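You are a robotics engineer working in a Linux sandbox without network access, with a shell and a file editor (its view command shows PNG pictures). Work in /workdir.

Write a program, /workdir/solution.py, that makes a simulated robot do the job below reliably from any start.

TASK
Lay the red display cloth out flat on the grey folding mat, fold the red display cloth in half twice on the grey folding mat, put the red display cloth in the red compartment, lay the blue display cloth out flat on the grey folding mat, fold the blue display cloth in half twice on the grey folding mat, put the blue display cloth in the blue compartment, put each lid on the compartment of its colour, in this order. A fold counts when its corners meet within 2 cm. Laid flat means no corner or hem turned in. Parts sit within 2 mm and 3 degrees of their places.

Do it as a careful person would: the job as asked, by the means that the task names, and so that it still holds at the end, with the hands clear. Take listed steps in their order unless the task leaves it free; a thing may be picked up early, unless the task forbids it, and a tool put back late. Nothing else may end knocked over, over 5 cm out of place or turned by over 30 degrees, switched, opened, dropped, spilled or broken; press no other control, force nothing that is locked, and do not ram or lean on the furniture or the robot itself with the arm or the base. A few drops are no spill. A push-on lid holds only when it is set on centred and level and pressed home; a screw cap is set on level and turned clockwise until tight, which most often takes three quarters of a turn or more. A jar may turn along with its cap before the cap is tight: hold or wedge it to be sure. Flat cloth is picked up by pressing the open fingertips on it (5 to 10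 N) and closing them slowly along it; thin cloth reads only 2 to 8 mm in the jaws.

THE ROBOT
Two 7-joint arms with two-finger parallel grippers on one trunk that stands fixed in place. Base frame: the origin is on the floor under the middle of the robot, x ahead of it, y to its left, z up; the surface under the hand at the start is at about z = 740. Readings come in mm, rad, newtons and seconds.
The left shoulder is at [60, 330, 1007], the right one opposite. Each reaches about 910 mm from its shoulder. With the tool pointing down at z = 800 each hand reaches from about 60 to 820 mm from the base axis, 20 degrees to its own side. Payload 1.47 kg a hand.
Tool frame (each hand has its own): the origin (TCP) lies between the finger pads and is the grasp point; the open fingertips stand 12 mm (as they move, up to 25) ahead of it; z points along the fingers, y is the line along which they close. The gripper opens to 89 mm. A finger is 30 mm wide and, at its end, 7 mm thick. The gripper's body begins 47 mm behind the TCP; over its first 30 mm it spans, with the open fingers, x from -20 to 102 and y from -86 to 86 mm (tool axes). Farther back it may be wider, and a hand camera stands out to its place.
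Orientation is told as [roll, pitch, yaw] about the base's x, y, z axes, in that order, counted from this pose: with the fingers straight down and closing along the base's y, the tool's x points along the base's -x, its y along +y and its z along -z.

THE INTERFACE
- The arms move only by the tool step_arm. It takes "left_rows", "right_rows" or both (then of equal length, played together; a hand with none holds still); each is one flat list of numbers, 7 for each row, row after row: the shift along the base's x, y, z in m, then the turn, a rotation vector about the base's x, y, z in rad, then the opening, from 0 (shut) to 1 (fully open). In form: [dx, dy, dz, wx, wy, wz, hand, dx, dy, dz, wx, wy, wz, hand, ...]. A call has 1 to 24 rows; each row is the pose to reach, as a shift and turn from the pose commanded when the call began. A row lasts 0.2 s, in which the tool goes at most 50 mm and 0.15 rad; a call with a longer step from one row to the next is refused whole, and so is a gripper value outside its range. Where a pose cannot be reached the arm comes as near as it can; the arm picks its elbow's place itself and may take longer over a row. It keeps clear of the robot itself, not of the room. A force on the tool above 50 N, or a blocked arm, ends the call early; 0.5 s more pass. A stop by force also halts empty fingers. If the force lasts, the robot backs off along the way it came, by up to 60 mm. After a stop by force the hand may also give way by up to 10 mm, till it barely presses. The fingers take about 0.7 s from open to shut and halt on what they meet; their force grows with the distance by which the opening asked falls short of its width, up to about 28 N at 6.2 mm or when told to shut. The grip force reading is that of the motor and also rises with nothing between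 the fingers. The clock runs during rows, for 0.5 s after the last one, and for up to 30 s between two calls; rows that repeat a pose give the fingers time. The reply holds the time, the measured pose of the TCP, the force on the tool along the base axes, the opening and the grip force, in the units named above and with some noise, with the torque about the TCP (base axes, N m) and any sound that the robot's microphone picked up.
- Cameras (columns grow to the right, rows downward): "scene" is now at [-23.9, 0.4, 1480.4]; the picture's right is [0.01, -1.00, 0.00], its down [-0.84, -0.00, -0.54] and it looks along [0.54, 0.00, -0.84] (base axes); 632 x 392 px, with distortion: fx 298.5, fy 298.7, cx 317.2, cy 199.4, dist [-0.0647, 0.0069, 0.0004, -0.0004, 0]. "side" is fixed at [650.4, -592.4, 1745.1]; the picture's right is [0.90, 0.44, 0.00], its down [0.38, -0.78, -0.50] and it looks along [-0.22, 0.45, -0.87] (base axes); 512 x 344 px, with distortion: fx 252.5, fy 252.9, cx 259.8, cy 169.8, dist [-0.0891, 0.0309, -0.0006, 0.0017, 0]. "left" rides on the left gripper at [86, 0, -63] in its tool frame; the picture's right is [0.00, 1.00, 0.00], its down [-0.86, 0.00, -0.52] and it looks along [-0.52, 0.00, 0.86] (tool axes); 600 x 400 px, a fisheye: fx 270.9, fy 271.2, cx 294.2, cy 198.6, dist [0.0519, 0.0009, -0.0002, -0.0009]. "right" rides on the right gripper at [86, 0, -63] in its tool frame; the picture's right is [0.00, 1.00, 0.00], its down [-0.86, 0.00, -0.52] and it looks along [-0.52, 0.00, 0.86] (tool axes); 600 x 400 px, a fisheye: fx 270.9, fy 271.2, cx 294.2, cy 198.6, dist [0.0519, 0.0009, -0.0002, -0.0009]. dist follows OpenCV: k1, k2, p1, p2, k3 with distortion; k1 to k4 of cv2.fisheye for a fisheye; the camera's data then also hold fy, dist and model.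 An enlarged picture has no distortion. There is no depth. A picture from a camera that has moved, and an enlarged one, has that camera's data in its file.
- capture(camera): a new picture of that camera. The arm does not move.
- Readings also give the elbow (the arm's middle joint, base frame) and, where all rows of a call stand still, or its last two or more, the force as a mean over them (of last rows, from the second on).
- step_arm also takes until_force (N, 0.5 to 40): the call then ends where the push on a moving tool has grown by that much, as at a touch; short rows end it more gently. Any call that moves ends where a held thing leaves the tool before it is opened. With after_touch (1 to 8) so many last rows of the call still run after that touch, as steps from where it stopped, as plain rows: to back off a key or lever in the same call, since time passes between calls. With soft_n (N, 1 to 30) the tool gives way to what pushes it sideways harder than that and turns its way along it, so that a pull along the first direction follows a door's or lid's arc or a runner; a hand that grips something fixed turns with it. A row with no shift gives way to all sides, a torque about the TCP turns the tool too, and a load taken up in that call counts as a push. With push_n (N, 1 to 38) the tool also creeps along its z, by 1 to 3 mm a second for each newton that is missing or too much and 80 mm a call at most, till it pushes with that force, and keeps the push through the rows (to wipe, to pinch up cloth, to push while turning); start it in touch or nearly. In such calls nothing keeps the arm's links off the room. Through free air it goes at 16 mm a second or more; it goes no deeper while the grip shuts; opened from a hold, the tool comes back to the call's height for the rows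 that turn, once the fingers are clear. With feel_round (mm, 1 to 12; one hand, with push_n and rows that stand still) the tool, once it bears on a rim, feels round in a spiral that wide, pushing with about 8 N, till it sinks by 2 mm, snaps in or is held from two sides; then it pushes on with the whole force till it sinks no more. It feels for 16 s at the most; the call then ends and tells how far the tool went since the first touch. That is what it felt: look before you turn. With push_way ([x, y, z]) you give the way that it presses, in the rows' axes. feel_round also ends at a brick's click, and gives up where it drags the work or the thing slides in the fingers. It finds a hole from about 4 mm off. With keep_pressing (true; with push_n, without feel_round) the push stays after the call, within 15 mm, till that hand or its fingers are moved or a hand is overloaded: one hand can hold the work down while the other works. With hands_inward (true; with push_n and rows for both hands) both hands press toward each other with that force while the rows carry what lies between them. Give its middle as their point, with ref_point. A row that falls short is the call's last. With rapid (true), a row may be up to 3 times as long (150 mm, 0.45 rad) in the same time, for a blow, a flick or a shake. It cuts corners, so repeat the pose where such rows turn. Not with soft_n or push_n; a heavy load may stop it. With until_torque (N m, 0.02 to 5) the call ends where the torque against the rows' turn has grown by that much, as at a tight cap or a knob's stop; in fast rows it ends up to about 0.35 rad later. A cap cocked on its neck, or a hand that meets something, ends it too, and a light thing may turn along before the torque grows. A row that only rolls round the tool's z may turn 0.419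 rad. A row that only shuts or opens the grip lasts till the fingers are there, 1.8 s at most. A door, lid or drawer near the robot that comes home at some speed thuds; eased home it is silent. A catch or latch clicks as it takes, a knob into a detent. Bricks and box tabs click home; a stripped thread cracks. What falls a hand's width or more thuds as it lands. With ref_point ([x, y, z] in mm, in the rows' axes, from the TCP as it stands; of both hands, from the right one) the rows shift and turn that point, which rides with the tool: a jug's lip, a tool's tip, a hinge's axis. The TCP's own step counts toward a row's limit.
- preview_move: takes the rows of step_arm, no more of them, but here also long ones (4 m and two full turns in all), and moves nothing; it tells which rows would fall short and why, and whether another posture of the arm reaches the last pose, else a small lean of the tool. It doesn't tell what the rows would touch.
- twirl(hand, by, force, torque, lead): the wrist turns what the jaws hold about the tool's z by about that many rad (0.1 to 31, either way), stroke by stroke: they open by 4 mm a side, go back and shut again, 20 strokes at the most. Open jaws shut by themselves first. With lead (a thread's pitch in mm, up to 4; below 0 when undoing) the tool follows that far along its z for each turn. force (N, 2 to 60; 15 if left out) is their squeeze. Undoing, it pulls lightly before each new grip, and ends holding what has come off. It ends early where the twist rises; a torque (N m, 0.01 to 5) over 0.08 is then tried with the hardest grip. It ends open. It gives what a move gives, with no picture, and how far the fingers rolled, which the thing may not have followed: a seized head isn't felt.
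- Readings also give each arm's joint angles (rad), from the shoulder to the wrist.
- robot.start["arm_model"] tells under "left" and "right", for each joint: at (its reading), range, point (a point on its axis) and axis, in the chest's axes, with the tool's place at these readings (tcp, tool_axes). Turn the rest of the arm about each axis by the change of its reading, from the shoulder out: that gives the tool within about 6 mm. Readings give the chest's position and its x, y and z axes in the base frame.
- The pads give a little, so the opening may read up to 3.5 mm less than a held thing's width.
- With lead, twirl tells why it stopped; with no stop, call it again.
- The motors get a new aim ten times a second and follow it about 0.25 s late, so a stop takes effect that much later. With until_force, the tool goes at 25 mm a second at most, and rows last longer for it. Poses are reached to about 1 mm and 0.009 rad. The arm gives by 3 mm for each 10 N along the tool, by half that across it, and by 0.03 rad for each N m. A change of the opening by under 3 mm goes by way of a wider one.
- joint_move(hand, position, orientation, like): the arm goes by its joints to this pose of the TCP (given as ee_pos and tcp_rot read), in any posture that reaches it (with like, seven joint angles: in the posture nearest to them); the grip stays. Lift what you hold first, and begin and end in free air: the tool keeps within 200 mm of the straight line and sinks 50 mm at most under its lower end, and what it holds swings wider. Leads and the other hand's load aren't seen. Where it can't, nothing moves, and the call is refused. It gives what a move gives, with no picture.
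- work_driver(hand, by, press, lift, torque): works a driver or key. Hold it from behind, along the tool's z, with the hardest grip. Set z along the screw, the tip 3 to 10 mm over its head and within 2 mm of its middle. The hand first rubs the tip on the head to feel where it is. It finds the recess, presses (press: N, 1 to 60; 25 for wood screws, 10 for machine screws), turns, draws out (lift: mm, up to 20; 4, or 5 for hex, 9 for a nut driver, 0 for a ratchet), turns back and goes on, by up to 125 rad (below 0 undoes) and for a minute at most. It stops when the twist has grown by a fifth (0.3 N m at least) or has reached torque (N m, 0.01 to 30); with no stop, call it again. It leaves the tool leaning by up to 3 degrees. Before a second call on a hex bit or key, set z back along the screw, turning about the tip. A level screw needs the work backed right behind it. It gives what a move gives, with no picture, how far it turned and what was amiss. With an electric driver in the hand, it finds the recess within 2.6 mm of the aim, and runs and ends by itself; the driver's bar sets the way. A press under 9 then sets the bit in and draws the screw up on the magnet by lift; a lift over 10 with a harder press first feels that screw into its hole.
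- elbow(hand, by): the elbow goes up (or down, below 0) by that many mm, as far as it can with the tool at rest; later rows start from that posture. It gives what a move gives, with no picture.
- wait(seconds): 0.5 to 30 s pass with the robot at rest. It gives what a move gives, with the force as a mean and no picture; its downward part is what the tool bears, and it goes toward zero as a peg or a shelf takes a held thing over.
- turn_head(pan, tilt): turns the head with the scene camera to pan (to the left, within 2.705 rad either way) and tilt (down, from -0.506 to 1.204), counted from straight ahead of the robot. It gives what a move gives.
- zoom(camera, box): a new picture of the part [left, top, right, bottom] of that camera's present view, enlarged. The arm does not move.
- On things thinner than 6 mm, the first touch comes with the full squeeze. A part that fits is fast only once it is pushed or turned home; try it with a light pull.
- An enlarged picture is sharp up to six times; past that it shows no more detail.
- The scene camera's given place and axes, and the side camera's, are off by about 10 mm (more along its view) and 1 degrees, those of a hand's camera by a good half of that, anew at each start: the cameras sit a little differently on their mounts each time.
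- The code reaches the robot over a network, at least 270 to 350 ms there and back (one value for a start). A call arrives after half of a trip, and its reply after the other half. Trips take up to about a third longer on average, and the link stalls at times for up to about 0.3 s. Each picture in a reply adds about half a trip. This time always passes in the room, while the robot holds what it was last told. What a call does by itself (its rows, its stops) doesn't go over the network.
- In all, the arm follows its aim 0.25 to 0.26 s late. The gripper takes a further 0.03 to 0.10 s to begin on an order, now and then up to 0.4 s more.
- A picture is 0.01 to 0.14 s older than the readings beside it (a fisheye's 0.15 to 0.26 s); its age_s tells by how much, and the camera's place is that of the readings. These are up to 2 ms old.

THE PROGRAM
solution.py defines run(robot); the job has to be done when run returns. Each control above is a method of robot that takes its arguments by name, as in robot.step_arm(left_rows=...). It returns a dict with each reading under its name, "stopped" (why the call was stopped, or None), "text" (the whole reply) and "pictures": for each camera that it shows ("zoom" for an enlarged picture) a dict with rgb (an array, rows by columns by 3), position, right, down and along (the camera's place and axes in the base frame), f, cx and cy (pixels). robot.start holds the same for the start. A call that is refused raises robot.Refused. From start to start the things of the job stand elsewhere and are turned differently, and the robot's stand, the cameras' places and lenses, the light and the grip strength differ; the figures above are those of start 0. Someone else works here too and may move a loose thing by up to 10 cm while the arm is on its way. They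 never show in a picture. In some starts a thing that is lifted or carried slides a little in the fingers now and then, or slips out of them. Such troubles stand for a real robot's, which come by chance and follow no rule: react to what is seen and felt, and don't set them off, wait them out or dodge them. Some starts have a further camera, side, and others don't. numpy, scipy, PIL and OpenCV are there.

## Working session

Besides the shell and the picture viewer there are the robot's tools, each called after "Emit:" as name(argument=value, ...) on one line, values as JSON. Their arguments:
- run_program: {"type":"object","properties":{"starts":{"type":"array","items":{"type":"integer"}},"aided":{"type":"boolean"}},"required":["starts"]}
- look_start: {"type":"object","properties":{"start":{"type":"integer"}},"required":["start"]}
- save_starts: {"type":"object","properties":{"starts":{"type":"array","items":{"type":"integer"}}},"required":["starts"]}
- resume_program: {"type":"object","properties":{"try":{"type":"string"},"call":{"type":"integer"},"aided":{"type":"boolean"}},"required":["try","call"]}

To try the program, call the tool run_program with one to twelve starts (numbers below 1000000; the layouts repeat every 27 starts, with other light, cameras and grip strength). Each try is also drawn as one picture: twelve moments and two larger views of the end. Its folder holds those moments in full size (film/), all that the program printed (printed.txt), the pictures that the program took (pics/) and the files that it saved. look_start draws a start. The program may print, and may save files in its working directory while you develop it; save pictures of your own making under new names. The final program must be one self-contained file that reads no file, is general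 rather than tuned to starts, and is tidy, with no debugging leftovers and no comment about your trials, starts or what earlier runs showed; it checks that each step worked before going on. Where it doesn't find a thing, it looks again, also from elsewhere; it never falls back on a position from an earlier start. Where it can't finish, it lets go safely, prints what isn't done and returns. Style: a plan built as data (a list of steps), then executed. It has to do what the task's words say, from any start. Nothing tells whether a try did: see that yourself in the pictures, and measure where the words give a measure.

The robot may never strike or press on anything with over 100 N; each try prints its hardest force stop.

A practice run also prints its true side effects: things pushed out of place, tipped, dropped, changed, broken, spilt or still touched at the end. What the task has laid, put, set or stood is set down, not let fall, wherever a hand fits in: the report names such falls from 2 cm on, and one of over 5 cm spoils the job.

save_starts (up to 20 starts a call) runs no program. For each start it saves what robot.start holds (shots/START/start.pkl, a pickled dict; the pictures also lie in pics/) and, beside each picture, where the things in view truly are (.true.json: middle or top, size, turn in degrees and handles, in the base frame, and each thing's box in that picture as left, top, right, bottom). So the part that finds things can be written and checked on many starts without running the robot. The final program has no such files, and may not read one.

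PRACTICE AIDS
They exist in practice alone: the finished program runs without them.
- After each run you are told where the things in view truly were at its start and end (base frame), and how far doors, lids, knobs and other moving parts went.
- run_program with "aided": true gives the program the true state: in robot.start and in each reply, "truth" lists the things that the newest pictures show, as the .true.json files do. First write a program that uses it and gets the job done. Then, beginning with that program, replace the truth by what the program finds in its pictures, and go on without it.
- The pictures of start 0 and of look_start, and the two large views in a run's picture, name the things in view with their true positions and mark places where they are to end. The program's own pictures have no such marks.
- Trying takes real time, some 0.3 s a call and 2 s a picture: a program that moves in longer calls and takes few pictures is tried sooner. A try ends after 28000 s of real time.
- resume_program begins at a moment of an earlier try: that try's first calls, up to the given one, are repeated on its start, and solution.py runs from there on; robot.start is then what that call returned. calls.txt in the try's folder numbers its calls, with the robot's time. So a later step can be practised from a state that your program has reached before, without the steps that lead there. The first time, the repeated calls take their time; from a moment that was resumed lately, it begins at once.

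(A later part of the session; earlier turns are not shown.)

Emit:
run_program(starts=[0,2,16,1,3,4,5,6,7,9,13,14], aided=true)

```text
start 0: the program ran to its end; ended at 180 s after 109 calls; force stops 0; side effects: none; picture: runs/008_start0/film.png
truly, at the start (base frame, mm): red display cloth middle [363.0, 347.0, 761.0], its own corners [[402.0, 351.0, 743.0], [421.0, 288.0, 744.0], [406.0, 251.0, 743.0], [281.0, 377.0, 742.0]], 24% lying open; grey folding mat top [440.0, 86.0, 742.0], turned -90.0 degrees; red compartment top [337.0, -197.0, 746.0], turned -90.0 degrees; blue display cloth middle [593.0, 396.0, 760.0], its own corners [[571.0, 419.0, 741.0], [584.0, 476.0, 759.0], [686.0, 464.0, 745.0], [531.0, 369.0, 760.0]], 22% lying open; blue compartment top [513.0, -197.0, 746.0], turned -90.0 degrees; red box lid middle [592.0, -411.0, 756.0], turned 166.0 degrees; blue box lid middle [346.0, -426.0, 756.0], turned -175.0 degrees; cloth box middle [425.0, -197.0, 762.0], turned -90.0 degrees
truly, at the end (base frame, mm): red display cloth middle [363.0, 347.0, 761.0], its own corners [[402.0, 351.0, 743.0], [421.0, 288.0, 744.0], [406.0, 251.0, 743.0], [281.0, 377.0, 742.0]], 24% lying open; grey folding mat top [440.0, 86.0, 742.0], turned -90.0 degrees; red compartment top [335.0, -198.0, 746.0], turned -90.0 degrees; blue display cloth middle [593.0, 396.0, 760.0], its own corners [[571.0, 419.0, 741.0], [584.0, 476.0, 759.0], [686.0, 464.0, 745.0], [531.0, 369.0, 760.0]], 22% lying open; blue compartment top [511.0, -198.0, 746.0], turned -90.0 degrees; red box lid middle [334.0, -197.0, 794.0], turned -180.0 degrees; blue box lid middle [510.0, -198.0, 794.0], turned -180.0 degrees; cloth box middle [423.0, -198.0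, 762.0], turned -90.0 degrees

start 2: the program ran to its end; ended at 136 s after 76 calls; force stops 0; side effects: none; picture: runs/008_start2/film.png
truly, at the start (base frame, mm): red display cloth middle [585.0, 423.0, 760.0], its own corners [[606.0, 408.0, 741.0], [622.0, 351.0, 760.0], [584.0, 317.0, 741.0], [546.0, 505.0, 741.0]], 21% lying open; grey folding mat top [640.0, 86.0, 742.0], turned -90.0 degrees; red compartment top [537.0, -197.0, 746.0], turned -90.0 degrees; blue display cloth middle [784.0, 397.0, 758.0], its own corners [[757.0, 434.0, 742.0], [774.0, 485.0, 758.0], [900.0, 467.0, 741.0], [766.0, 307.0, 742.0]], 31% lying open; blue compartment top [713.0, -197.0, 746.0], turned -90.0 degrees; red box lid middle [824.0, -422.0, 756.0], turned -76.0 degrees; blue box lid middle [568.0, -455.0, 756.0], turned -102.0 degrees; cloth box middle [625.0, -197.0, 762.0], turned -90.0 degrees
truly, at the end (base frame, mm): red display cloth middle [585.0, 423.0, 760.0], its own corners [[606.0, 408.0, 741.0], [622.0, 351.0, 760.0], [584.0, 317.0, 741.0], [546.0, 505.0, 741.0]], 21% lying open; grey folding mat top [640.0, 86.0, 742.0], turned -90.0 degrees; red compartment top [537.0, -197.0, 746.0], turned -90.0 degrees; blue display cloth middle [784.0, 397.0, 758.0], its own corners [[757.0, 434.0, 742.0], [774.0, 485.0, 758.0], [900.0, 467.0, 741.0], [766.0, 307.0, 742.0]], 31% lying open; blue compartment top [713.0, -197.0, 746.0], turned -90.0 degrees; red box lid middle [537.0, -198.0, 794.0], turned -90.0 degrees; blue box lid middle [713.0, -197.0, 794.0], turned -90.0 degrees; cloth box middle [625.0, -197.0, 762.0], turned -90.0 degrees

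start 16: the program ran to its end; ended at 131 s after 76 calls; force stops 0; side effects: none; picture: runs/008_start16/film.png
truly, at the start (base frame, mm): red display cloth middle [462.0, 241.0, 759.0], its own corners [[509.0, 236.0, 741.0], [540.0, 183.0, 757.0], [453.0, 124.0, 741.0], [427.0, 334.0, 741.0]], 28% lying open; grey folding mat top [590.0, -64.0, 742.0], turned -90.0 degrees; red compartment top [487.0, -347.0, 746.0], turned -90.0 degrees; blue display cloth middle [649.0, 244.0, 758.0], its own corners [[614.0, 265.0, 742.0], [635.0, 327.0, 758.0], [721.0, 331.0, 745.0], [661.0, 171.0, 741.0]], 26% lying open; blue compartment top [663.0, -347.0, 746.0], turned -90.0 degrees; red box lid middle [779.0, -602.0, 756.0], turned 19.0 degrees; blue box lid middle [484.0, -591.0, 756.0], turned -32.0 degrees
truly, at the end (base frame, mm): red display cloth middle [462.0, 241.0, 759.0], its own corners [[509.0, 236.0, 741.0], [540.0, 183.0, 757.0], [453.0, 124.0, 741.0], [427.0, 334.0, 741.0]], 28% lying open; grey folding mat top [590.0, -64.0, 742.0], turned -90.0 degrees; red compartment top [487.0, -347.0, 746.0], turned -90.0 degrees; blue display cloth middle [649.0, 244.0, 758.0], its own corners [[614.0, 265.0, 742.0], [635.0, 327.0, 758.0], [721.0, 331.0, 745.0], [661.0, 171.0, 741.0]], 26% lying open; blue compartment top [663.0, -347.0, 746.0], turned -90.0 degrees; red box lid middle [486.0, -346.0, 794.0], turned 0.0 degrees; blue box lid middle [662.0, -347.0, 794.0], turned 0.0 degrees; cloth box middle [575.0, -347.0, 762.0], turned -90.0 degrees

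start 1: the program ran to its end; ended at 835 s after 473 calls; force stops 0; side effects: none; picture: runs/008_start1/film.png
truly, at the start (base frame, mm): red display cloth middle [380.0, 241.0, 761.0], its own corners [[408.0, 240.0, 741.0], [431.0, 178.0, 755.0], [381.0, 147.0, 741.0], [429.0, 313.0, 741.0]], 20% lying open; grey folding mat top [490.0, -64.0, 742.0], turned -90.0 degrees; red compartment top [387.0, -347.0, 746.0], turned -90.0 degrees; blue display cloth middle [625.0, 241.0, 758.0], its own corners [[593.0, 259.0, 743.0], [595.0, 328.0, 754.0], [597.0, 331.0, 743.0], [695.0, 175.0, 742.0]], 27% lying open; blue compartment top [563.0, -347.0, 746.0], turned -90.0 degrees; red box lid middle [632.0, -575.0, 756.0], turned 83.0 degrees; blue box lid middle [403.0, -572.0, 756.0], turned -116.0 degrees; cloth box middle [475.0, -347.0, 762.0], turned -90.0 degrees
truly, at the end (base frame, mm): red display cloth middle [416.0, -87.0, 754.0], its own corners [[435.0, -90.0, 744.0], [411.0, 6.0, 743.0], [355.0, 23.0, 743.0], [419.0, -186.0, 743.0]], 29% lying open; grey folding mat top [490.0, -64.0, 742.0], turned -90.0 degrees; red compartment top [387.0, -347.0, 746.0], turned -90.0 degrees; blue display cloth middle [625.0, 241.0, 758.0], its own corners [[593.0, 259.0, 743.0], [595.0, 328.0, 754.0], [597.0, 331.0, 743.0], [695.0, 175.0, 742.0]], 27% lying open; blue compartment top [563.0, -347.0, 746.0], turned -90.0 degrees; red box lid middle [632.0, -575.0, 756.0], turned 83.0 degrees; blue box lid middle [403.0, -572.0, 756.0], turned -116.0 degrees

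start 3: the program ran to its end; ended at 447 s after 173 calls; force stops 0; side effects: none; picture: runs/008_start3/film.png
truly, at the start (base frame, mm): red display cloth middle [576.0, 318.0, 758.0], its own corners [[615.0, 292.0, 742.0], [563.0, 242.0, 741.0], [526.0, 226.0, 741.0], [557.0, 434.0, 742.0]], 32% lying open; grey folding mat top [640.0, 36.0, 742.0], turned -90.0 degrees; red compartment top [537.0, -247.0, 746.0], turned -90.0 degrees; blue display cloth middle [762.0, 299.0, 765.0], its own corners [[738.0, 319.0, 741.0], [751.0, 379.0, 761.0], [799.0, 397.0, 741.0], [715.0, 245.0, 796.0]], 17% lying open; blue compartment top [713.0, -247.0, 746.0], turned -90.0 degrees; red box lid middle [779.0, -524.0, 756.0], turned -88.0 degrees; blue box lid middle [535.0, -494.0, 756.0], turned -101.0 degrees; cloth box middle [625.0, -247.0, 762.0], turned -90.0 degrees
truly, at the end (base frame, mm): red display cloth middle [599.0, 30.0, 745.0], its own corners [[722.0, 163.0, 744.0], [492.0, 133.0, 750.0], [487.0, -100.0, 754.0], [708.0, -74.0, 743.0]], 90% lying open; grey folding mat top [640.0, 36.0, 742.0], turned -90.0 degrees; red compartment top [537.0, -250.0, 746.0], turned -90.0 degrees; blue display cloth middle [762.0, 299.0, 765.0], its own corners [[738.0, 319.0, 741.0], [751.0, 379.0, 761.0], [799.0, 397.0, 741.0], [715.0, 245.0, 796.0]], 17% lying open; blue compartment top [713.0, -249.0, 746.0], turned -90.0 degrees; red box lid middle [779.0, -524.0, 756.0], turned -88.0 degrees; blue box lid middle [535.0, -494.0, 756.0], turned -101.0 degrees; cloth box middle [625.0, -250.0, 762.0], turned -90.0 degrees

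start 4: the program ran to its end; ended at 675 s after 300 calls; force stops 0; side effects: none; picture: runs/008_start4/film.png
truly, at the start (base frame, mm): red display cloth middle [428.0, 343.0, 761.0], its own corners [[455.0, 323.0, 741.0], [434.0, 263.0, 758.0], [375.0, 241.0, 744.0], [394.0, 419.0, 742.0]], 24% lying open; grey folding mat top [490.0, 86.0, 742.0], turned -90.0 degrees; red compartment top [387.0, -197.0, 746.0], turned -90.0 degrees; blue display cloth middle [621.0, 428.0, 761.0], its own corners [[603.0, 453.0, 742.0], [625.0, 504.0, 753.0], [720.0, 486.0, 741.0], [545.0, 415.0, 741.0]], 22% lying open; blue compartment top [563.0, -197.0, 746.0], turned -90.0 degrees; red box lid middle [598.0, -419.0, 756.0], turned 156.0 degrees; blue box lid middle [378.0, -419.0, 756.0], turned -90.0 degrees; cloth box middle [475.0, -197.0, 762.0], turned -90.0 degrees
truly, at the end (base frame, mm): red display cloth middle [410.0, 119.0, 751.0], its own corners [[466.0, -10.0, 745.0], [443.0, 177.0, 745.0], [371.0, 276.0, 750.0], [464.0, 184.0, 748.0]], 42% lying open; grey folding mat top [490.0, 86.0, 742.0], turned -90.0 degrees; red compartment top [387.0, -197.0, 746.0], turned -90.0 degrees; blue display cloth middle [621.0, 428.0, 761.0], its own corners [[603.0, 453.0, 742.0], [625.0, 504.0, 753.0], [720.0, 486.0, 741.0], [545.0, 415.0, 741.0]], 22% lying open; blue compartment top [563.0, -197.0, 746.0], turned -90.0 degrees; red box lid middle [598.0, -419.0, 756.0], turned 156.0 degrees; blue box lid middle [378.0, -419.0, 756.0], turned -90.0 degrees; cloth box middle [475.0, -197.0, 762.0], turned -90.0 degrees

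start 5: the program ran to its end; ended at 566 s after 276 calls; force stops 0; side effects: none; picture: runs/008_start5/film.png
truly, at the start (base frame, mm): red display cloth middle [469.0, 235.0, 756.0], its own corners [[495.0, 223.0, 742.0], [491.0, 168.0, 749.0], [411.0, 131.0, 748.0], [556.0, 242.0, 741.0]], 25% lying open; grey folding mat top [490.0, -64.0, 742.0], turned -90.0 degrees; red compartment top [387.0, -347.0, 746.0], turned -90.0 degrees; blue display cloth middle [595.0, 196.0, 758.0], its own corners [[572.0, 228.0, 743.0], [578.0, 295.0, 762.0], [622.0, 293.0, 749.0], [649.0, 104.0, 743.0]], 28% lying open; blue compartment top [563.0, -347.0, 746.0], turned -90.0 degrees; red box lid middle [762.0, -580.0, 756.0], turned -136.0 degrees; blue box lid middle [466.0, -611.0, 756.0], turned 5.0 degrees; cloth box middle [475.0, -347.0, 762.0], turned -90.0 degrees
truly, at the end (base frame, mm): red display cloth middle [369.0, -18.0, 750.0], its own corners [[455.0, -30.0, 751.0], [400.0, -189.0, 754.0], [321.0, 11.0, 762.0], [307.0, 140.0, 745.0]], 42% lying open; grey folding mat top [490.0, -64.0, 742.0], turned -90.0 degrees; red compartment top [388.0, -354.0, 746.0], turned -89.0 degrees; blue display cloth middle [595.0, 196.0, 758.0], its own corners [[572.0, 228.0, 743.0], [578.0, 295.0, 762.0], [622.0, 293.0, 749.0], [649.0, 104.0, 743.0]], 28% lying open; blue compartment top [564.0, -352.0, 746.0], turned -89.0 degrees; red box lid middle [762.0, -580.0, 756.0], turned -136.0 degrees; blue box lid middle [466.0, -611.0, 756.0], turned 5.0 degrees; cloth box middle [476.0, -353.0, 762.0], turned -89.0 degrees

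start 6: the program ran to its end; ended at 445 s after 165 calls; force stops 0; side effects: display cloth red is still touched; picture: runs/008_start6/film.png
truly, at the start (base frame, mm): red display cloth middle [502.0, 316.0, 763.0], its own corners [[526.0, 314.0, 742.0], [557.0, 274.0, 752.0], [484.0, 218.0, 741.0], [514.0, 385.0, 811.0]], 17% lying open; grey folding mat top [590.0, 36.0, 742.0], turned -90.0 degrees; red compartment top [487.0, -247.0, 746.0], turned -90.0 degrees; blue display cloth middle [655.0, 340.0, 757.0], its own corners [[626.0, 366.0, 741.0], [628.0, 425.0, 755.0], [673.0, 426.0, 749.0], [633.0, 243.0, 755.0]], 26% lying open; blue compartment top [663.0, -247.0, 746.0], turned -90.0 degrees; red box lid middle [741.0, -482.0, 756.0], turned 63.0 degrees; blue box lid middle [488.0, -485.0, 756.0], turned -117.0 degrees; cloth box middle [575.0, -247.0, 762.0], turned -90.0 degrees
truly, at the end (base frame, mm): red display cloth middle [475.0, 37.0, 746.0], its own corners [[455.0, 216.0, 741.0], [561.0, 38.0, 743.0], [439.0, -145.0, 751.0], [595.0, 32.0, 743.0]], 47% lying open; grey folding mat top [590.0, 36.0, 742.0], turned -90.0 degrees; red compartment top [487.0, -247.0, 746.0], turned -90.0 degrees; blue display cloth middle [655.0, 340.0, 757.0], its own corners [[626.0, 366.0, 741.0], [628.0, 425.0, 755.0], [673.0, 426.0, 749.0], [633.0, 243.0, 755.0]], 26% lying open; blue compartment top [663.0, -247.0, 746.0], turned -90.0 degrees; red box lid middle [741.0, -482.0, 756.0], turned 63.0 degrees; blue box lid middle [488.0, -485.0, 756.0], turned -117.0 degrees; cloth box middle [575.0, -247.0, 762.0], turned -90.0 degrees

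start 7: the program ran to its end; ended at 464 s after 181 calls; force stops 0; side effects: none; picture: runs/008_start7/film.png
truly, at the start (base frame, mm): red display cloth middle [454.0, 285.0, 757.0], its own corners [[509.0, 307.0, 748.0], [535.0, 261.0, 749.0], [439.0, 168.0, 742.0], [398.0, 334.0, 750.0]], 28% lying open; grey folding mat top [590.0, -14.0, 742.0], turned -90.0 degrees; red compartment top [487.0, -297.0, 746.0], turned -90.0 degrees; blue display cloth middle [695.0, 297.0, 760.0], its own corners [[644.0, 315.0, 743.0], [667.0, 377.0, 751.0], [770.0, 373.0, 742.0], [736.0, 212.0, 741.0]], 28% lying open; blue compartment top [663.0, -297.0, 746.0], turned -90.0 degrees; red box lid middle [759.0, -505.0, 756.0], turned -95.0 degrees; blue box lid middle [522.0, -520.0, 756.0], turned -79.0 degrees
truly, at the end (base frame, mm): red display cloth middle [577.0, 39.0, 758.0], its own corners [[525.0, 82.0, 744.0], [545.0, -89.0, 743.0], [545.0, 72.0, 743.0], [619.0, 180.0, 748.0]], 32% lying open; grey folding mat top [590.0, -14.0, 742.0], turned -90.0 degrees; red compartment top [487.0, -297.0, 746.0], turned -90.0 degrees; blue display cloth middle [695.0, 297.0, 760.0], its own corners [[644.0, 315.0, 743.0], [667.0, 377.0, 751.0], [770.0, 373.0, 742.0], [736.0, 212.0, 741.0]], 28% lying open; blue compartment top [663.0, -297.0, 746.0], turned -90.0 degrees; red box lid middle [759.0, -505.0, 756.0], turned -95.0 degrees; blue box lid middle [522.0, -520.0, 756.0], turned -79.0 degrees; cloth box middle [575.0, -297.0, 762.0], turned -90.0 degrees

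start 9: the program ran to its end; ended at 647 s after 285 calls; force stops 0; side effects: none; picture: runs/008_start9/film.png
truly, at the start (base frame, mm): red display cloth middle [417.0, 254.0, 755.0], its own corners [[449.0, 237.0, 741.0], [437.0, 177.0, 758.0], [389.0, 124.0, 743.0], [356.0, 360.0, 743.0]], 34% lying open; grey folding mat top [490.0, -14.0, 742.0], turned -90.0 degrees; red compartment top [387.0, -297.0, 746.0], turned -90.0 degrees; blue display cloth middle [643.0, 305.0, 761.0], its own corners [[624.0, 321.0, 742.0], [636.0, 374.0, 752.0], [738.0, 352.0, 741.0], [569.0, 344.0, 741.0]], 22% lying open; blue compartment top [563.0, -297.0, 746.0], turned -90.0 degrees; red box lid middle [639.0, -571.0, 756.0], turned -20.0 degrees; blue box lid middle [406.0, -557.0, 756.0], turned -89.0 degrees; cloth box middle [475.0, -297.0, 762.0], turned -90.0 degrees
truly, at the end (base frame, mm): red display cloth middle [494.0, -5.0, 747.0], its own corners [[552.0, 102.0, 760.0], [630.0, -119.0, 743.0], [382.0, -125.0, 743.0], [376.0, 89.0, 747.0]], 78% lying open; grey folding mat top [490.0, -14.0, 742.0], turned -90.0 degrees; red compartment top [387.0, -297.0, 746.0], turned -90.0 degrees; blue display cloth middle [643.0, 305.0, 761.0], its own corners [[624.0, 321.0, 742.0], [636.0, 374.0, 752.0], [738.0, 352.0, 741.0], [569.0, 344.0, 741.0]], 22% lying open; blue compartment top [563.0, -297.0, 746.0], turned -90.0 degrees; red box lid middle [639.0, -571.0, 756.0], turned -20.0 degrees; blue box lid middle [406.0, -557.0, 756.0], turned -89.0 degrees; cloth box middle [475.0, -297.0, 762.0], turned -90.0 degrees

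start 13: the program ran to its end; ended at 347 s after 122 calls; force stops 0; side effects: none; picture: runs/008_start13/film.png
truly, at the start (base frame, mm): red display cloth middle [338.0, 441.0, 758.0], its own corners [[365.0, 408.0, 742.0], [362.0, 349.0, 763.0], [270.0, 352.0, 741.0], [387.0, 505.0, 770.0]], 25% lying open; grey folding mat top [440.0, 86.0, 742.0], turned -90.0 degrees; red compartment top [337.0, -197.0, 746.0], turned -90.0 degrees; blue display cloth middle [533.0, 361.0, 759.0], its own corners [[490.0, 376.0, 741.0], [501.0, 442.0, 751.0], [634.0, 409.0, 741.0], [497.0, 300.0, 772.0]], 25% lying open; blue compartment top [513.0, -197.0, 746.0], turned -90.0 degrees; red box lid middle [587.0, -450.0, 756.0], turned -159.0 degrees; blue box lid middle [343.0, -453.0, 756.0], turned -101.0 degrees; cloth box middle [425.0, -197.0, 762.0], turned -90.0 degrees
truly, at the end (base frame, mm): red display cloth middle [365.0, 130.0, 752.0], its own corners [[415.0, -19.0, 743.0], [404.0, 133.0, 754.0], [359.0, 286.0, 754.0], [368.0, 203.0, 758.0]], 41% lying open; grey folding mat top [440.0, 86.0, 742.0], turned -90.0 degrees; red compartment top [337.0, -199.0, 746.0], turned -90.0 degrees; blue display cloth middle [533.0, 361.0, 759.0], its own corners [[490.0, 376.0, 741.0], [500.0, 442.0, 751.0], [634.0, 409.0, 741.0], [497.0, 300.0, 772.0]], 25% lying open; blue compartment top [513.0, -198.0, 746.0], turned -90.0 degrees; red box lid middle [587.0, -450.0, 756.0], turned -159.0 degrees; blue box lid middle [343.0, -453.0, 756.0], turned -101.0 degrees; cloth box middle [425.0, -199.0, 762.0], turned -90.0 degrees

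start 14: the program ran to its end; ended at 439 s after 151 calls; force stops 0; side effects: display cloth red is still touched; picture: runs/008_start14/film.png
truly, at the start (base frame, mm): red display cloth middle [364.0, 158.0, 758.0], its own corners [[410.0, 174.0, 743.0], [441.0, 124.0, 753.0], [321.0, 41.0, 744.0], [348.0, 232.0, 761.0]], 27% lying open; grey folding mat top [440.0, -114.0, 742.0], turned -90.0 degrees; red compartment top [337.0, -397.0, 746.0], turned -90.0 degrees; blue display cloth middle [606.0, 197.0, 759.0], its own corners [[587.0, 214.0, 742.0], [613.0, 260.0, 742.0], [709.0, 243.0, 743.0], [636.0, 126.0, 741.0]], 22% lying open; blue compartment top [513.0, -397.0, 746.0], turned -90.0 degrees; red box lid middle [589.0, -642.0, 756.0], turned -169.0 degrees; blue box lid middle [351.0, -633.0, 756.0], turned -167.0 degrees; cloth box middle [425.0, -397.0, 762.0], turned -90.0 degrees
truly, at the end (base frame, mm): red display cloth middle [490.0, -115.0, 745.0], its own corners [[367.0, 10.0, 748.0], [381.0, -231.0, 755.0], [595.0, -240.0, 743.0], [591.0, 13.0, 743.0]], 86% lying open; grey folding mat top [440.0, -114.0, 742.0], turned -90.0 degrees; red compartment top [337.0, -397.0, 746.0], turned -90.0 degrees; blue display cloth middle [606.0, 197.0, 759.0], its own corners [[587.0, 214.0, 742.0], [613.0, 260.0, 742.0], [709.0, 243.0, 743.0], [636.0, 126.0, 741.0]], 22% lying open; blue compartment top [513.0, -397.0, 746.0], turned -90.0 degrees; red box lid middle [589.0, -642.0, 756.0], turned -169.0 degrees; blue box lid middle [351.0, -633.0, 756.0], turned -167.0 degrees; cloth box middle [425.0, -397.0, 762.0], turned -90.0 degrees
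```

```bash
cd /workdir; ls; ls runs | tail -30; wc -l dev/*.py
```

```text
__pycache__
build.sh
dev
dump.py
mont.py
pics
runs
shots
solution.py
start0
005_start1
005_start14
005_start19
005_start2
005_start3
005_start4
005_start5
005_start6
005_start7
005_start8
005_start9
006_start4
007_start0
007_start14
007_start2
007_start4
007_start5
007_start6
008_start0
008_start1
008_start13
008_start14
008_start16
008_start2
008_start3
008_start4
008_start5
008_start6
008_start7
008_start9
   10 dev/aim.py
   98 dev/cloth.py
    8 dev/ed.py
   70 dev/exp1.py
   45 dev/exp2.py
   11 dev/exp3.py
   23 dev/exp4.py
   66 dev/head.py
  424 dev/job.py
   79 dev/lib0.py
   24 dev/looks.py
   10 dev/m.py
  211 dev/motion.py
  156 dev/motion_old.py
   14 dev/sheet.py
   84 dev/spy.py
   14 dev/t1.py
   13 dev/t2.py
   19 dev/t3.py
   10 dev/t4.py
  323 dev/vision.py
 1712 total
```

```bash
cd /workdir; cat dev/head.py dev/motion.py
```

```text
"""Flattens, folds and boxes two display cloths, then puts the lids on their compartments.

Lengths are in mm and angles in rad, in the robot's base frame.
"""
from collections import namedtuple
from copy import copy
from itertools import combinations, permutations, product

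import cv2
import numpy as np
from scipy.ndimage import gaussian_filter1d, minimum_filter1d
from scipy.optimize import least_squares
from scipy.spatial.distance import cdist
from scipy.spatial.transform import Rotation

# The things of the job
COLOURS = ("red", "blue")
TABLE_Z = 740.0
MAT_SIZE, MAT_Z = (400.0, 330.0), TABLE_Z + 2
BOX_SIZE, BOX_FLOOR, BOX_TOP = (352.0, 176.0), TABLE_Z + 6, TABLE_Z + 44
COMPARTMENT_SIDE, COMPARTMENT_AT = 164.0, {"red": (-88.0, 0.0), "blue": (88.0, 0.0)}
INLAY_SIDE, LID_THICKNESS, PLUG_DEPTH = 149.0, 12.0, 6.0
CLOTH_SIDE = 250.0
CLEAR_Z = TABLE_Z + 95

# The robot
HANDS = ("left", "right")
SIDE = {"left": 1.0, "right": -1.0}
OTHER = {"left": "right", "right": "left", "red": "blue", "blue": "red"}
FULL_OPENING, FINGER_AHEAD, FINGER_WIDTH, FINGER_THICKNESS = 89.0, 26.0, 30.0, 7.0
CAMERA_AT = np.array([86.0, 0.0, -63.0])
CAMERA_AXES = np.array([[0.0, 1.0, 0.0], [-0.857, 0.0, -0.516], [-0.516, 0.0, 0.857]])
WRIST_BEHIND, WRIST_ASIDE, WRIST_REACH, WRIST_ROLL = 247.0, 76.0, 634.0, 2.55
NEAREST_REACH = 265.0
HAND_BALLS = np.array([[0, 0, 5, 32], [0, 35, -55, 32], [0, -35, -55, 32], [0, 0, -110, 54], [0, 0, -165, 54],
                       [0, 0, -215, 54], [0, 0, -265, 62], [86, 0, -63, 26], [66, 0, -105, 24], [-62, 0, -150, 28]])
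ROW_TIME, ROW_TURN, ROWS_PER_CALL = 0.2, 0.14, 24


class Setback(Exception):
    """A step did not work out."""


def unit(v):
    v = np.asarray(v, float)
    return v / max(np.linalg.norm(v), 1e-9)


def distance(a, b):
    return float(np.linalg.norm(np.subtract(a, b)))


def heading(v):
    return float(np.arctan2(v[1], v[0]))


def towards(angle):
    return np.array([np.cos(angle), np.sin(angle)])


def across(v):
    return np.array([-v[1], v[0]])


def wrap(angle, period=2 * np.pi):
    return (angle + period / 2) % period - period / 2


# ---------------------------------------------------------------- moving

class Pose:
    """A hand's pose, told by its fingertips: xy is their middle and z their lowest point.

    facing is the bearing of the camera's side of the hand, counted on without wrapping; the fingers close across it.
    lean is the way the fingers point off the vertical, and its length is the angle.
    """

    def __init__(self, xy, z, facing, lean=(0.0, 0.0), opening=0.0):
        self.xy, self.z, self.facing = np.array(xy, float), float(z), float(facing)
        self.lean, self.opening = np.array(lean, float), float(opening)

    @staticmethod
    def of_tool(tcp, turn, near_facing, opening):
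        fingers = turn.apply([0, 0, 1])
        lean = unit(fingers[:2]) * np.arccos(np.clip(-fingers[2], -1, 1))
        facing = heading((Rotation.from_rotvec([-lean[1], lean[0], 0]) * turn).apply([1, 0, 0]))
        return Pose((0, 0), 0, near_facing + wrap(facing - near_facing), lean, opening).with_point_at(np.zeros(3), tcp)

    def but(self, **changes):
        return Pose(**{**vars(self), **changes})

    def shifted(self, xy=(0.0, 0.0), z=0.0):
        return self.but(xy=self.xy + xy, z=self.z + z)

    def blend(self, other, t):
        return Pose(**{name: value + t * (getattr(other, name) - value) for name, value in vars(self).items()})

    def turned(self, angle, about):
        turn = np.array([towards(angle), across(towards(angle))])
        return self.but(xy=about + (self.xy - about) @ turn, facing=self.facing + angle, lean=self.lean @ turn)

    def with_point_at(self, tool_point, place):
        shift = place - self.tcp - self.rotation.apply(tool_point)
        return self.shifted(shift[:2], shift[2])

    @property
    def rotation(self):
        return Rotation.from_rotvec([self.lean[1], -self.lean[0], 0]) * Rotation.from_euler("xz", [np.pi, self.facing])

    @property
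    def tcp(self):
        axes = self.rotation.as_matrix()
        dip = np.abs(axes[2, :2]) @ [FINGER_WIDTH / 2, min(self.opening, 45) / 2 + FINGER_THICKNESS]
        return np.array([*self.xy, self.z + dip]) - FINGER_AHEAD * axes[:, 2]


def each(poses, change):
    return {hand: change(pose) for hand, pose in poses.items()}


class Arms:
    """Moves the two hands through waypoints, each a dict of poses by hand, and keeps them apart."""

    def __init__(self, robot):
        self.robot = robot
        self.reading = robot.start
        chest = np.array(robot.start["chest position"])
        self.shoulder = {hand: chest + robot.start["arm_model"][hand]["point"][0] for hand in HANDS}
        self.height_error = dict.fromkeys(HANDS, 0.0)
        self.pose = {}
        for hand in HANDS:
            roll = SIDE[hand] * self.reading[hand + "_joint angles"][6]
            self.pose[hand] = self.measured(hand, self.bearing(hand, self.reading[hand + "_ee_pos"][:2]) + roll)

    def bearing(self, hand, xy):
        return heading(xy - self.shoulder[hand][:2])

    def range_to(self, hand, xy):
        return distance(xy, self.shoulder[hand][:2])

    def width(self, hand):
        return self.reading[hand + "_grip_width"]

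    def force(self, hand):
        return np.array(self.reading[hand + "_ft_force"])

    def tool_frame(self, hand):
        turn = Rotation.from_euler("xyz", self.reading[hand + "_tcp_rot"]) * Rotation.from_euler("y", np.pi)
        return np.array(self.reading[hand + "_ee_pos"], float), turn

    def measured(self, hand, near_facing=None, opening=None):
        near_facing = self.pose[hand].facing if near_facing is None else near_facing
        pose = Pose.of_tool(*self.tool_frame(hand), near_facing, self.width(hand) if opening is None else opening)
        return pose.shifted(z=-self.height_error[hand])

    def take_bearings(self, hands):
        """Counts further moves from where the hands really are, which takes out the arms' sag."""
        for hand in hands:
            self.pose[hand] = self.measured(hand, opening=self.pose[hand].opening)

    def overreach(self, hand, pose):
        fingers = pose.rotation.apply([0, 0, 1])
        arm = pose.tcp - WRIST_BEHIND * fingers - self.shoulder[hand]
        along = arm @ fingers
        return np.hypot(along, np.linalg.norm(arm - along * fingers) - WRIST_ASIDE) - WRIST_REACH

    def reachable(self, hand, pose):
        """The pose, leaning outward as much as the arm needs to get there."""
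        outward = towards(self.bearing(hand, pose.xy))
        for _ in range(12):
            missing = self.overreach(hand, pose)
            if missing <= 1:
                return pose
            pose = pose.but(lean=pose.lean + min(missing / 270, 0.2) * outward)
        raise Setback(f"the {hand} hand cannot reach {np.round(pose.tcp)}")

    def can_face(self, hand, pose):
        return abs(pose.facing - self.bearing(hand, pose.xy)) <= WRIST_ROLL

    def clearance(self, poses):
        """The gap between the two hands with their cameras, wrists and forearms."""
        middles = []
        for hand in HANDS:
            balls = poses[hand].tcp + poses[hand].rotation.apply(HAND_BALLS[:, :3])
            wrist = poses[hand].tcp + poses[hand].rotation.apply([0, 0, -WRIST_BEHIND])
            home = unit((self.shoulder[hand] - wrist) * [1, 1, 0])
            middles.append(np.vstack([balls, wrist + np.outer([76, 150], home)]))
        radii = np.r_[HAND_BALLS[:, 3], 60, 60]
        return (cdist(*middles) - radii - radii[:, None]).min()

    def rows(self, waypoints, speed=240.0, least_rows=1):
        rows = [self.pose]
        for waypoint in waypoints:
            waypoint, fewest = waypoint if isinstance(waypoint, tuple) else (waypoint, least_rows)
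            last = rows[-1]
            goal = {hand: self.reachable(hand, pose) for hand, pose in waypoint.items()}
            count = max(fewest, *(distance(pose.tcp, last[hand].tcp) / (speed * ROW_TIME) for hand, pose in goal.items()),
                        *(np.hypot(pose.facing - last[hand].facing, distance(pose.lean, last[hand].lean)) / ROW_TURN
                          for hand, pose in goal.items()))
            for count in int(np.ceil(count)) + np.array([0, 1, 2, 4, 8, 16]):
                leg = [{**last, **{hand: self.reachable(hand, last[hand].blend(pose, (k + 1) / count))
                                   for hand, pose in goal.items()}} for k in range(count)]
                if all((b[hand].rotation * a[hand].rotation.inv()).magnitude() < 0.149 and distance(a[hand].tcp, b[hand].tcp) < 49.9
                       for a, b in zip([last] + leg, leg) for hand in goal):
                    break
            rows += leg
        return rows[1:]

    def keeps_apart(self, rows):
        return min(map(self.clearance, rows), default=0) >= min(0, self.clearance(self.pose) - 2)

    def play(self, rows, **options):
        """Sends rows to the robot. Returns why they ended early, or None."""
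        hands = [hand for hand in HANDS if any(row[hand] is not self.pose[hand] for row in rows)]
        for first in range(0, len(rows), ROWS_PER_CALL):
            part = rows[first:first + ROWS_PER_CALL]
            numbers = {hand + "_rows": [number for row in part for number in self.numbers(hand, row[hand])] for hand in hands}
            self.reading = self.robot.step_arm(**numbers, **options)
            trouble = self.reading["stopped"] or ("out of reach" if "out of reach" in self.reading["text"] else None)
            self.pose = dict(part[-1])
            if trouble or "push_n" in options:
                for hand in hands:
                    self.pose[hand] = self.measured(hand, part[len(part) // 2][hand].facing, part[-1][hand].opening)
            if trouble:
                return trouble
        return None

    def numbers(self, hand, pose):
        start = self.pose[hand]
        turn = (pose.rotation * start.rotation.inv()).as_rotvec()
        return [float(number) for number in (*(pose.tcp - start.tcp) / 1000, *turn, np.clip(pose.opening / FULL_OPENING, 0, 1))]

    def attempt(self, *waypoints, speed=240.0, least_rows=1, **options):
        """A move that may be stopped. Returns why it was, or None."""
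        rows = self.rows(waypoints, speed, least_rows)
        if not self.keeps_apart(rows):
            raise Setback("the hands would meet")
        return self.play(rows, **options)

    def move(self, *waypoints, **options):
        trouble = self.attempt(*waypoints, **options)
        if trouble:
            raise Setback(f"a move ended early: {trouble}")

    def travel(self, goals):
        """Takes hands to their goals above everything on the table, and round each other if need be."""
        risen = {hand: self.pose[hand].but(z=max(self.pose[hand].z, CLEAR_Z)) for hand in goals}
        above = each(goals, lambda pose: pose.but(z=max(pose.z, CLEAR_Z)))
        for apart in (0, 50, 100, 160):
            detour = [{hand: pose.shifted((0, SIDE[hand] * apart)) for hand, pose in poses.items()} for poses in (risen, above)]
            rows = self.rows([risen, *detour, above, goals], least_rows=0)
            if self.keeps_apart(rows):
                trouble = self.play(rows)
                if trouble:
                    raise Setback(f"a move ended early: {trouble}")
                return
        raise Setback("the hands would meet")

    def aside(self, hand, xy):
        """A pose that leaves the room over xy to the other hand. What the hand holds stays level in it."""
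        pose = self.pose[hand]
        place = np.array([np.clip(xy[0], 400, 480), SIDE[hand] * np.clip(SIDE[hand] * xy[1] + 400, 200, 680)])
        if pose.opening == 0:
            return pose.but(xy=place, z=TABLE_Z + 200)
        bearing = self.bearing(hand, place)
        return Pose(place, TABLE_Z + 200, np.clip(pose.facing, bearing - 2, bearing + 2), opening=FULL_OPENING)

    def vantage(self, hand, xy, height, facing, offset=(0.0, 0.0)):
        """A pose with the camera aimed at xy from as nearly above xy + offset as the arm allows, clear of the fingers."""
        outward = towards(self.bearing(hand, xy))
        for short in sorted(range(-240, 500, 20), key=abs):
            slant = short * outward - offset
            lean = 0.28 * towards(facing) + unit(slant) * np.arctan2(np.linalg.norm(slant), height)
            pose = Pose(xy, 0, facing, lean, FULL_OPENING).with_point_at(CAMERA_AT, lifted(xy - slant, TABLE_Z + height))
            if self.overreach(hand, pose) <= -10 and self.range_to(hand, pose.xy - WRIST_BEHIND * lean) >= NEAREST_REACH:
                return pose
        raise Setback(f"the {hand} hand cannot look at {np.round(xy)}")
```

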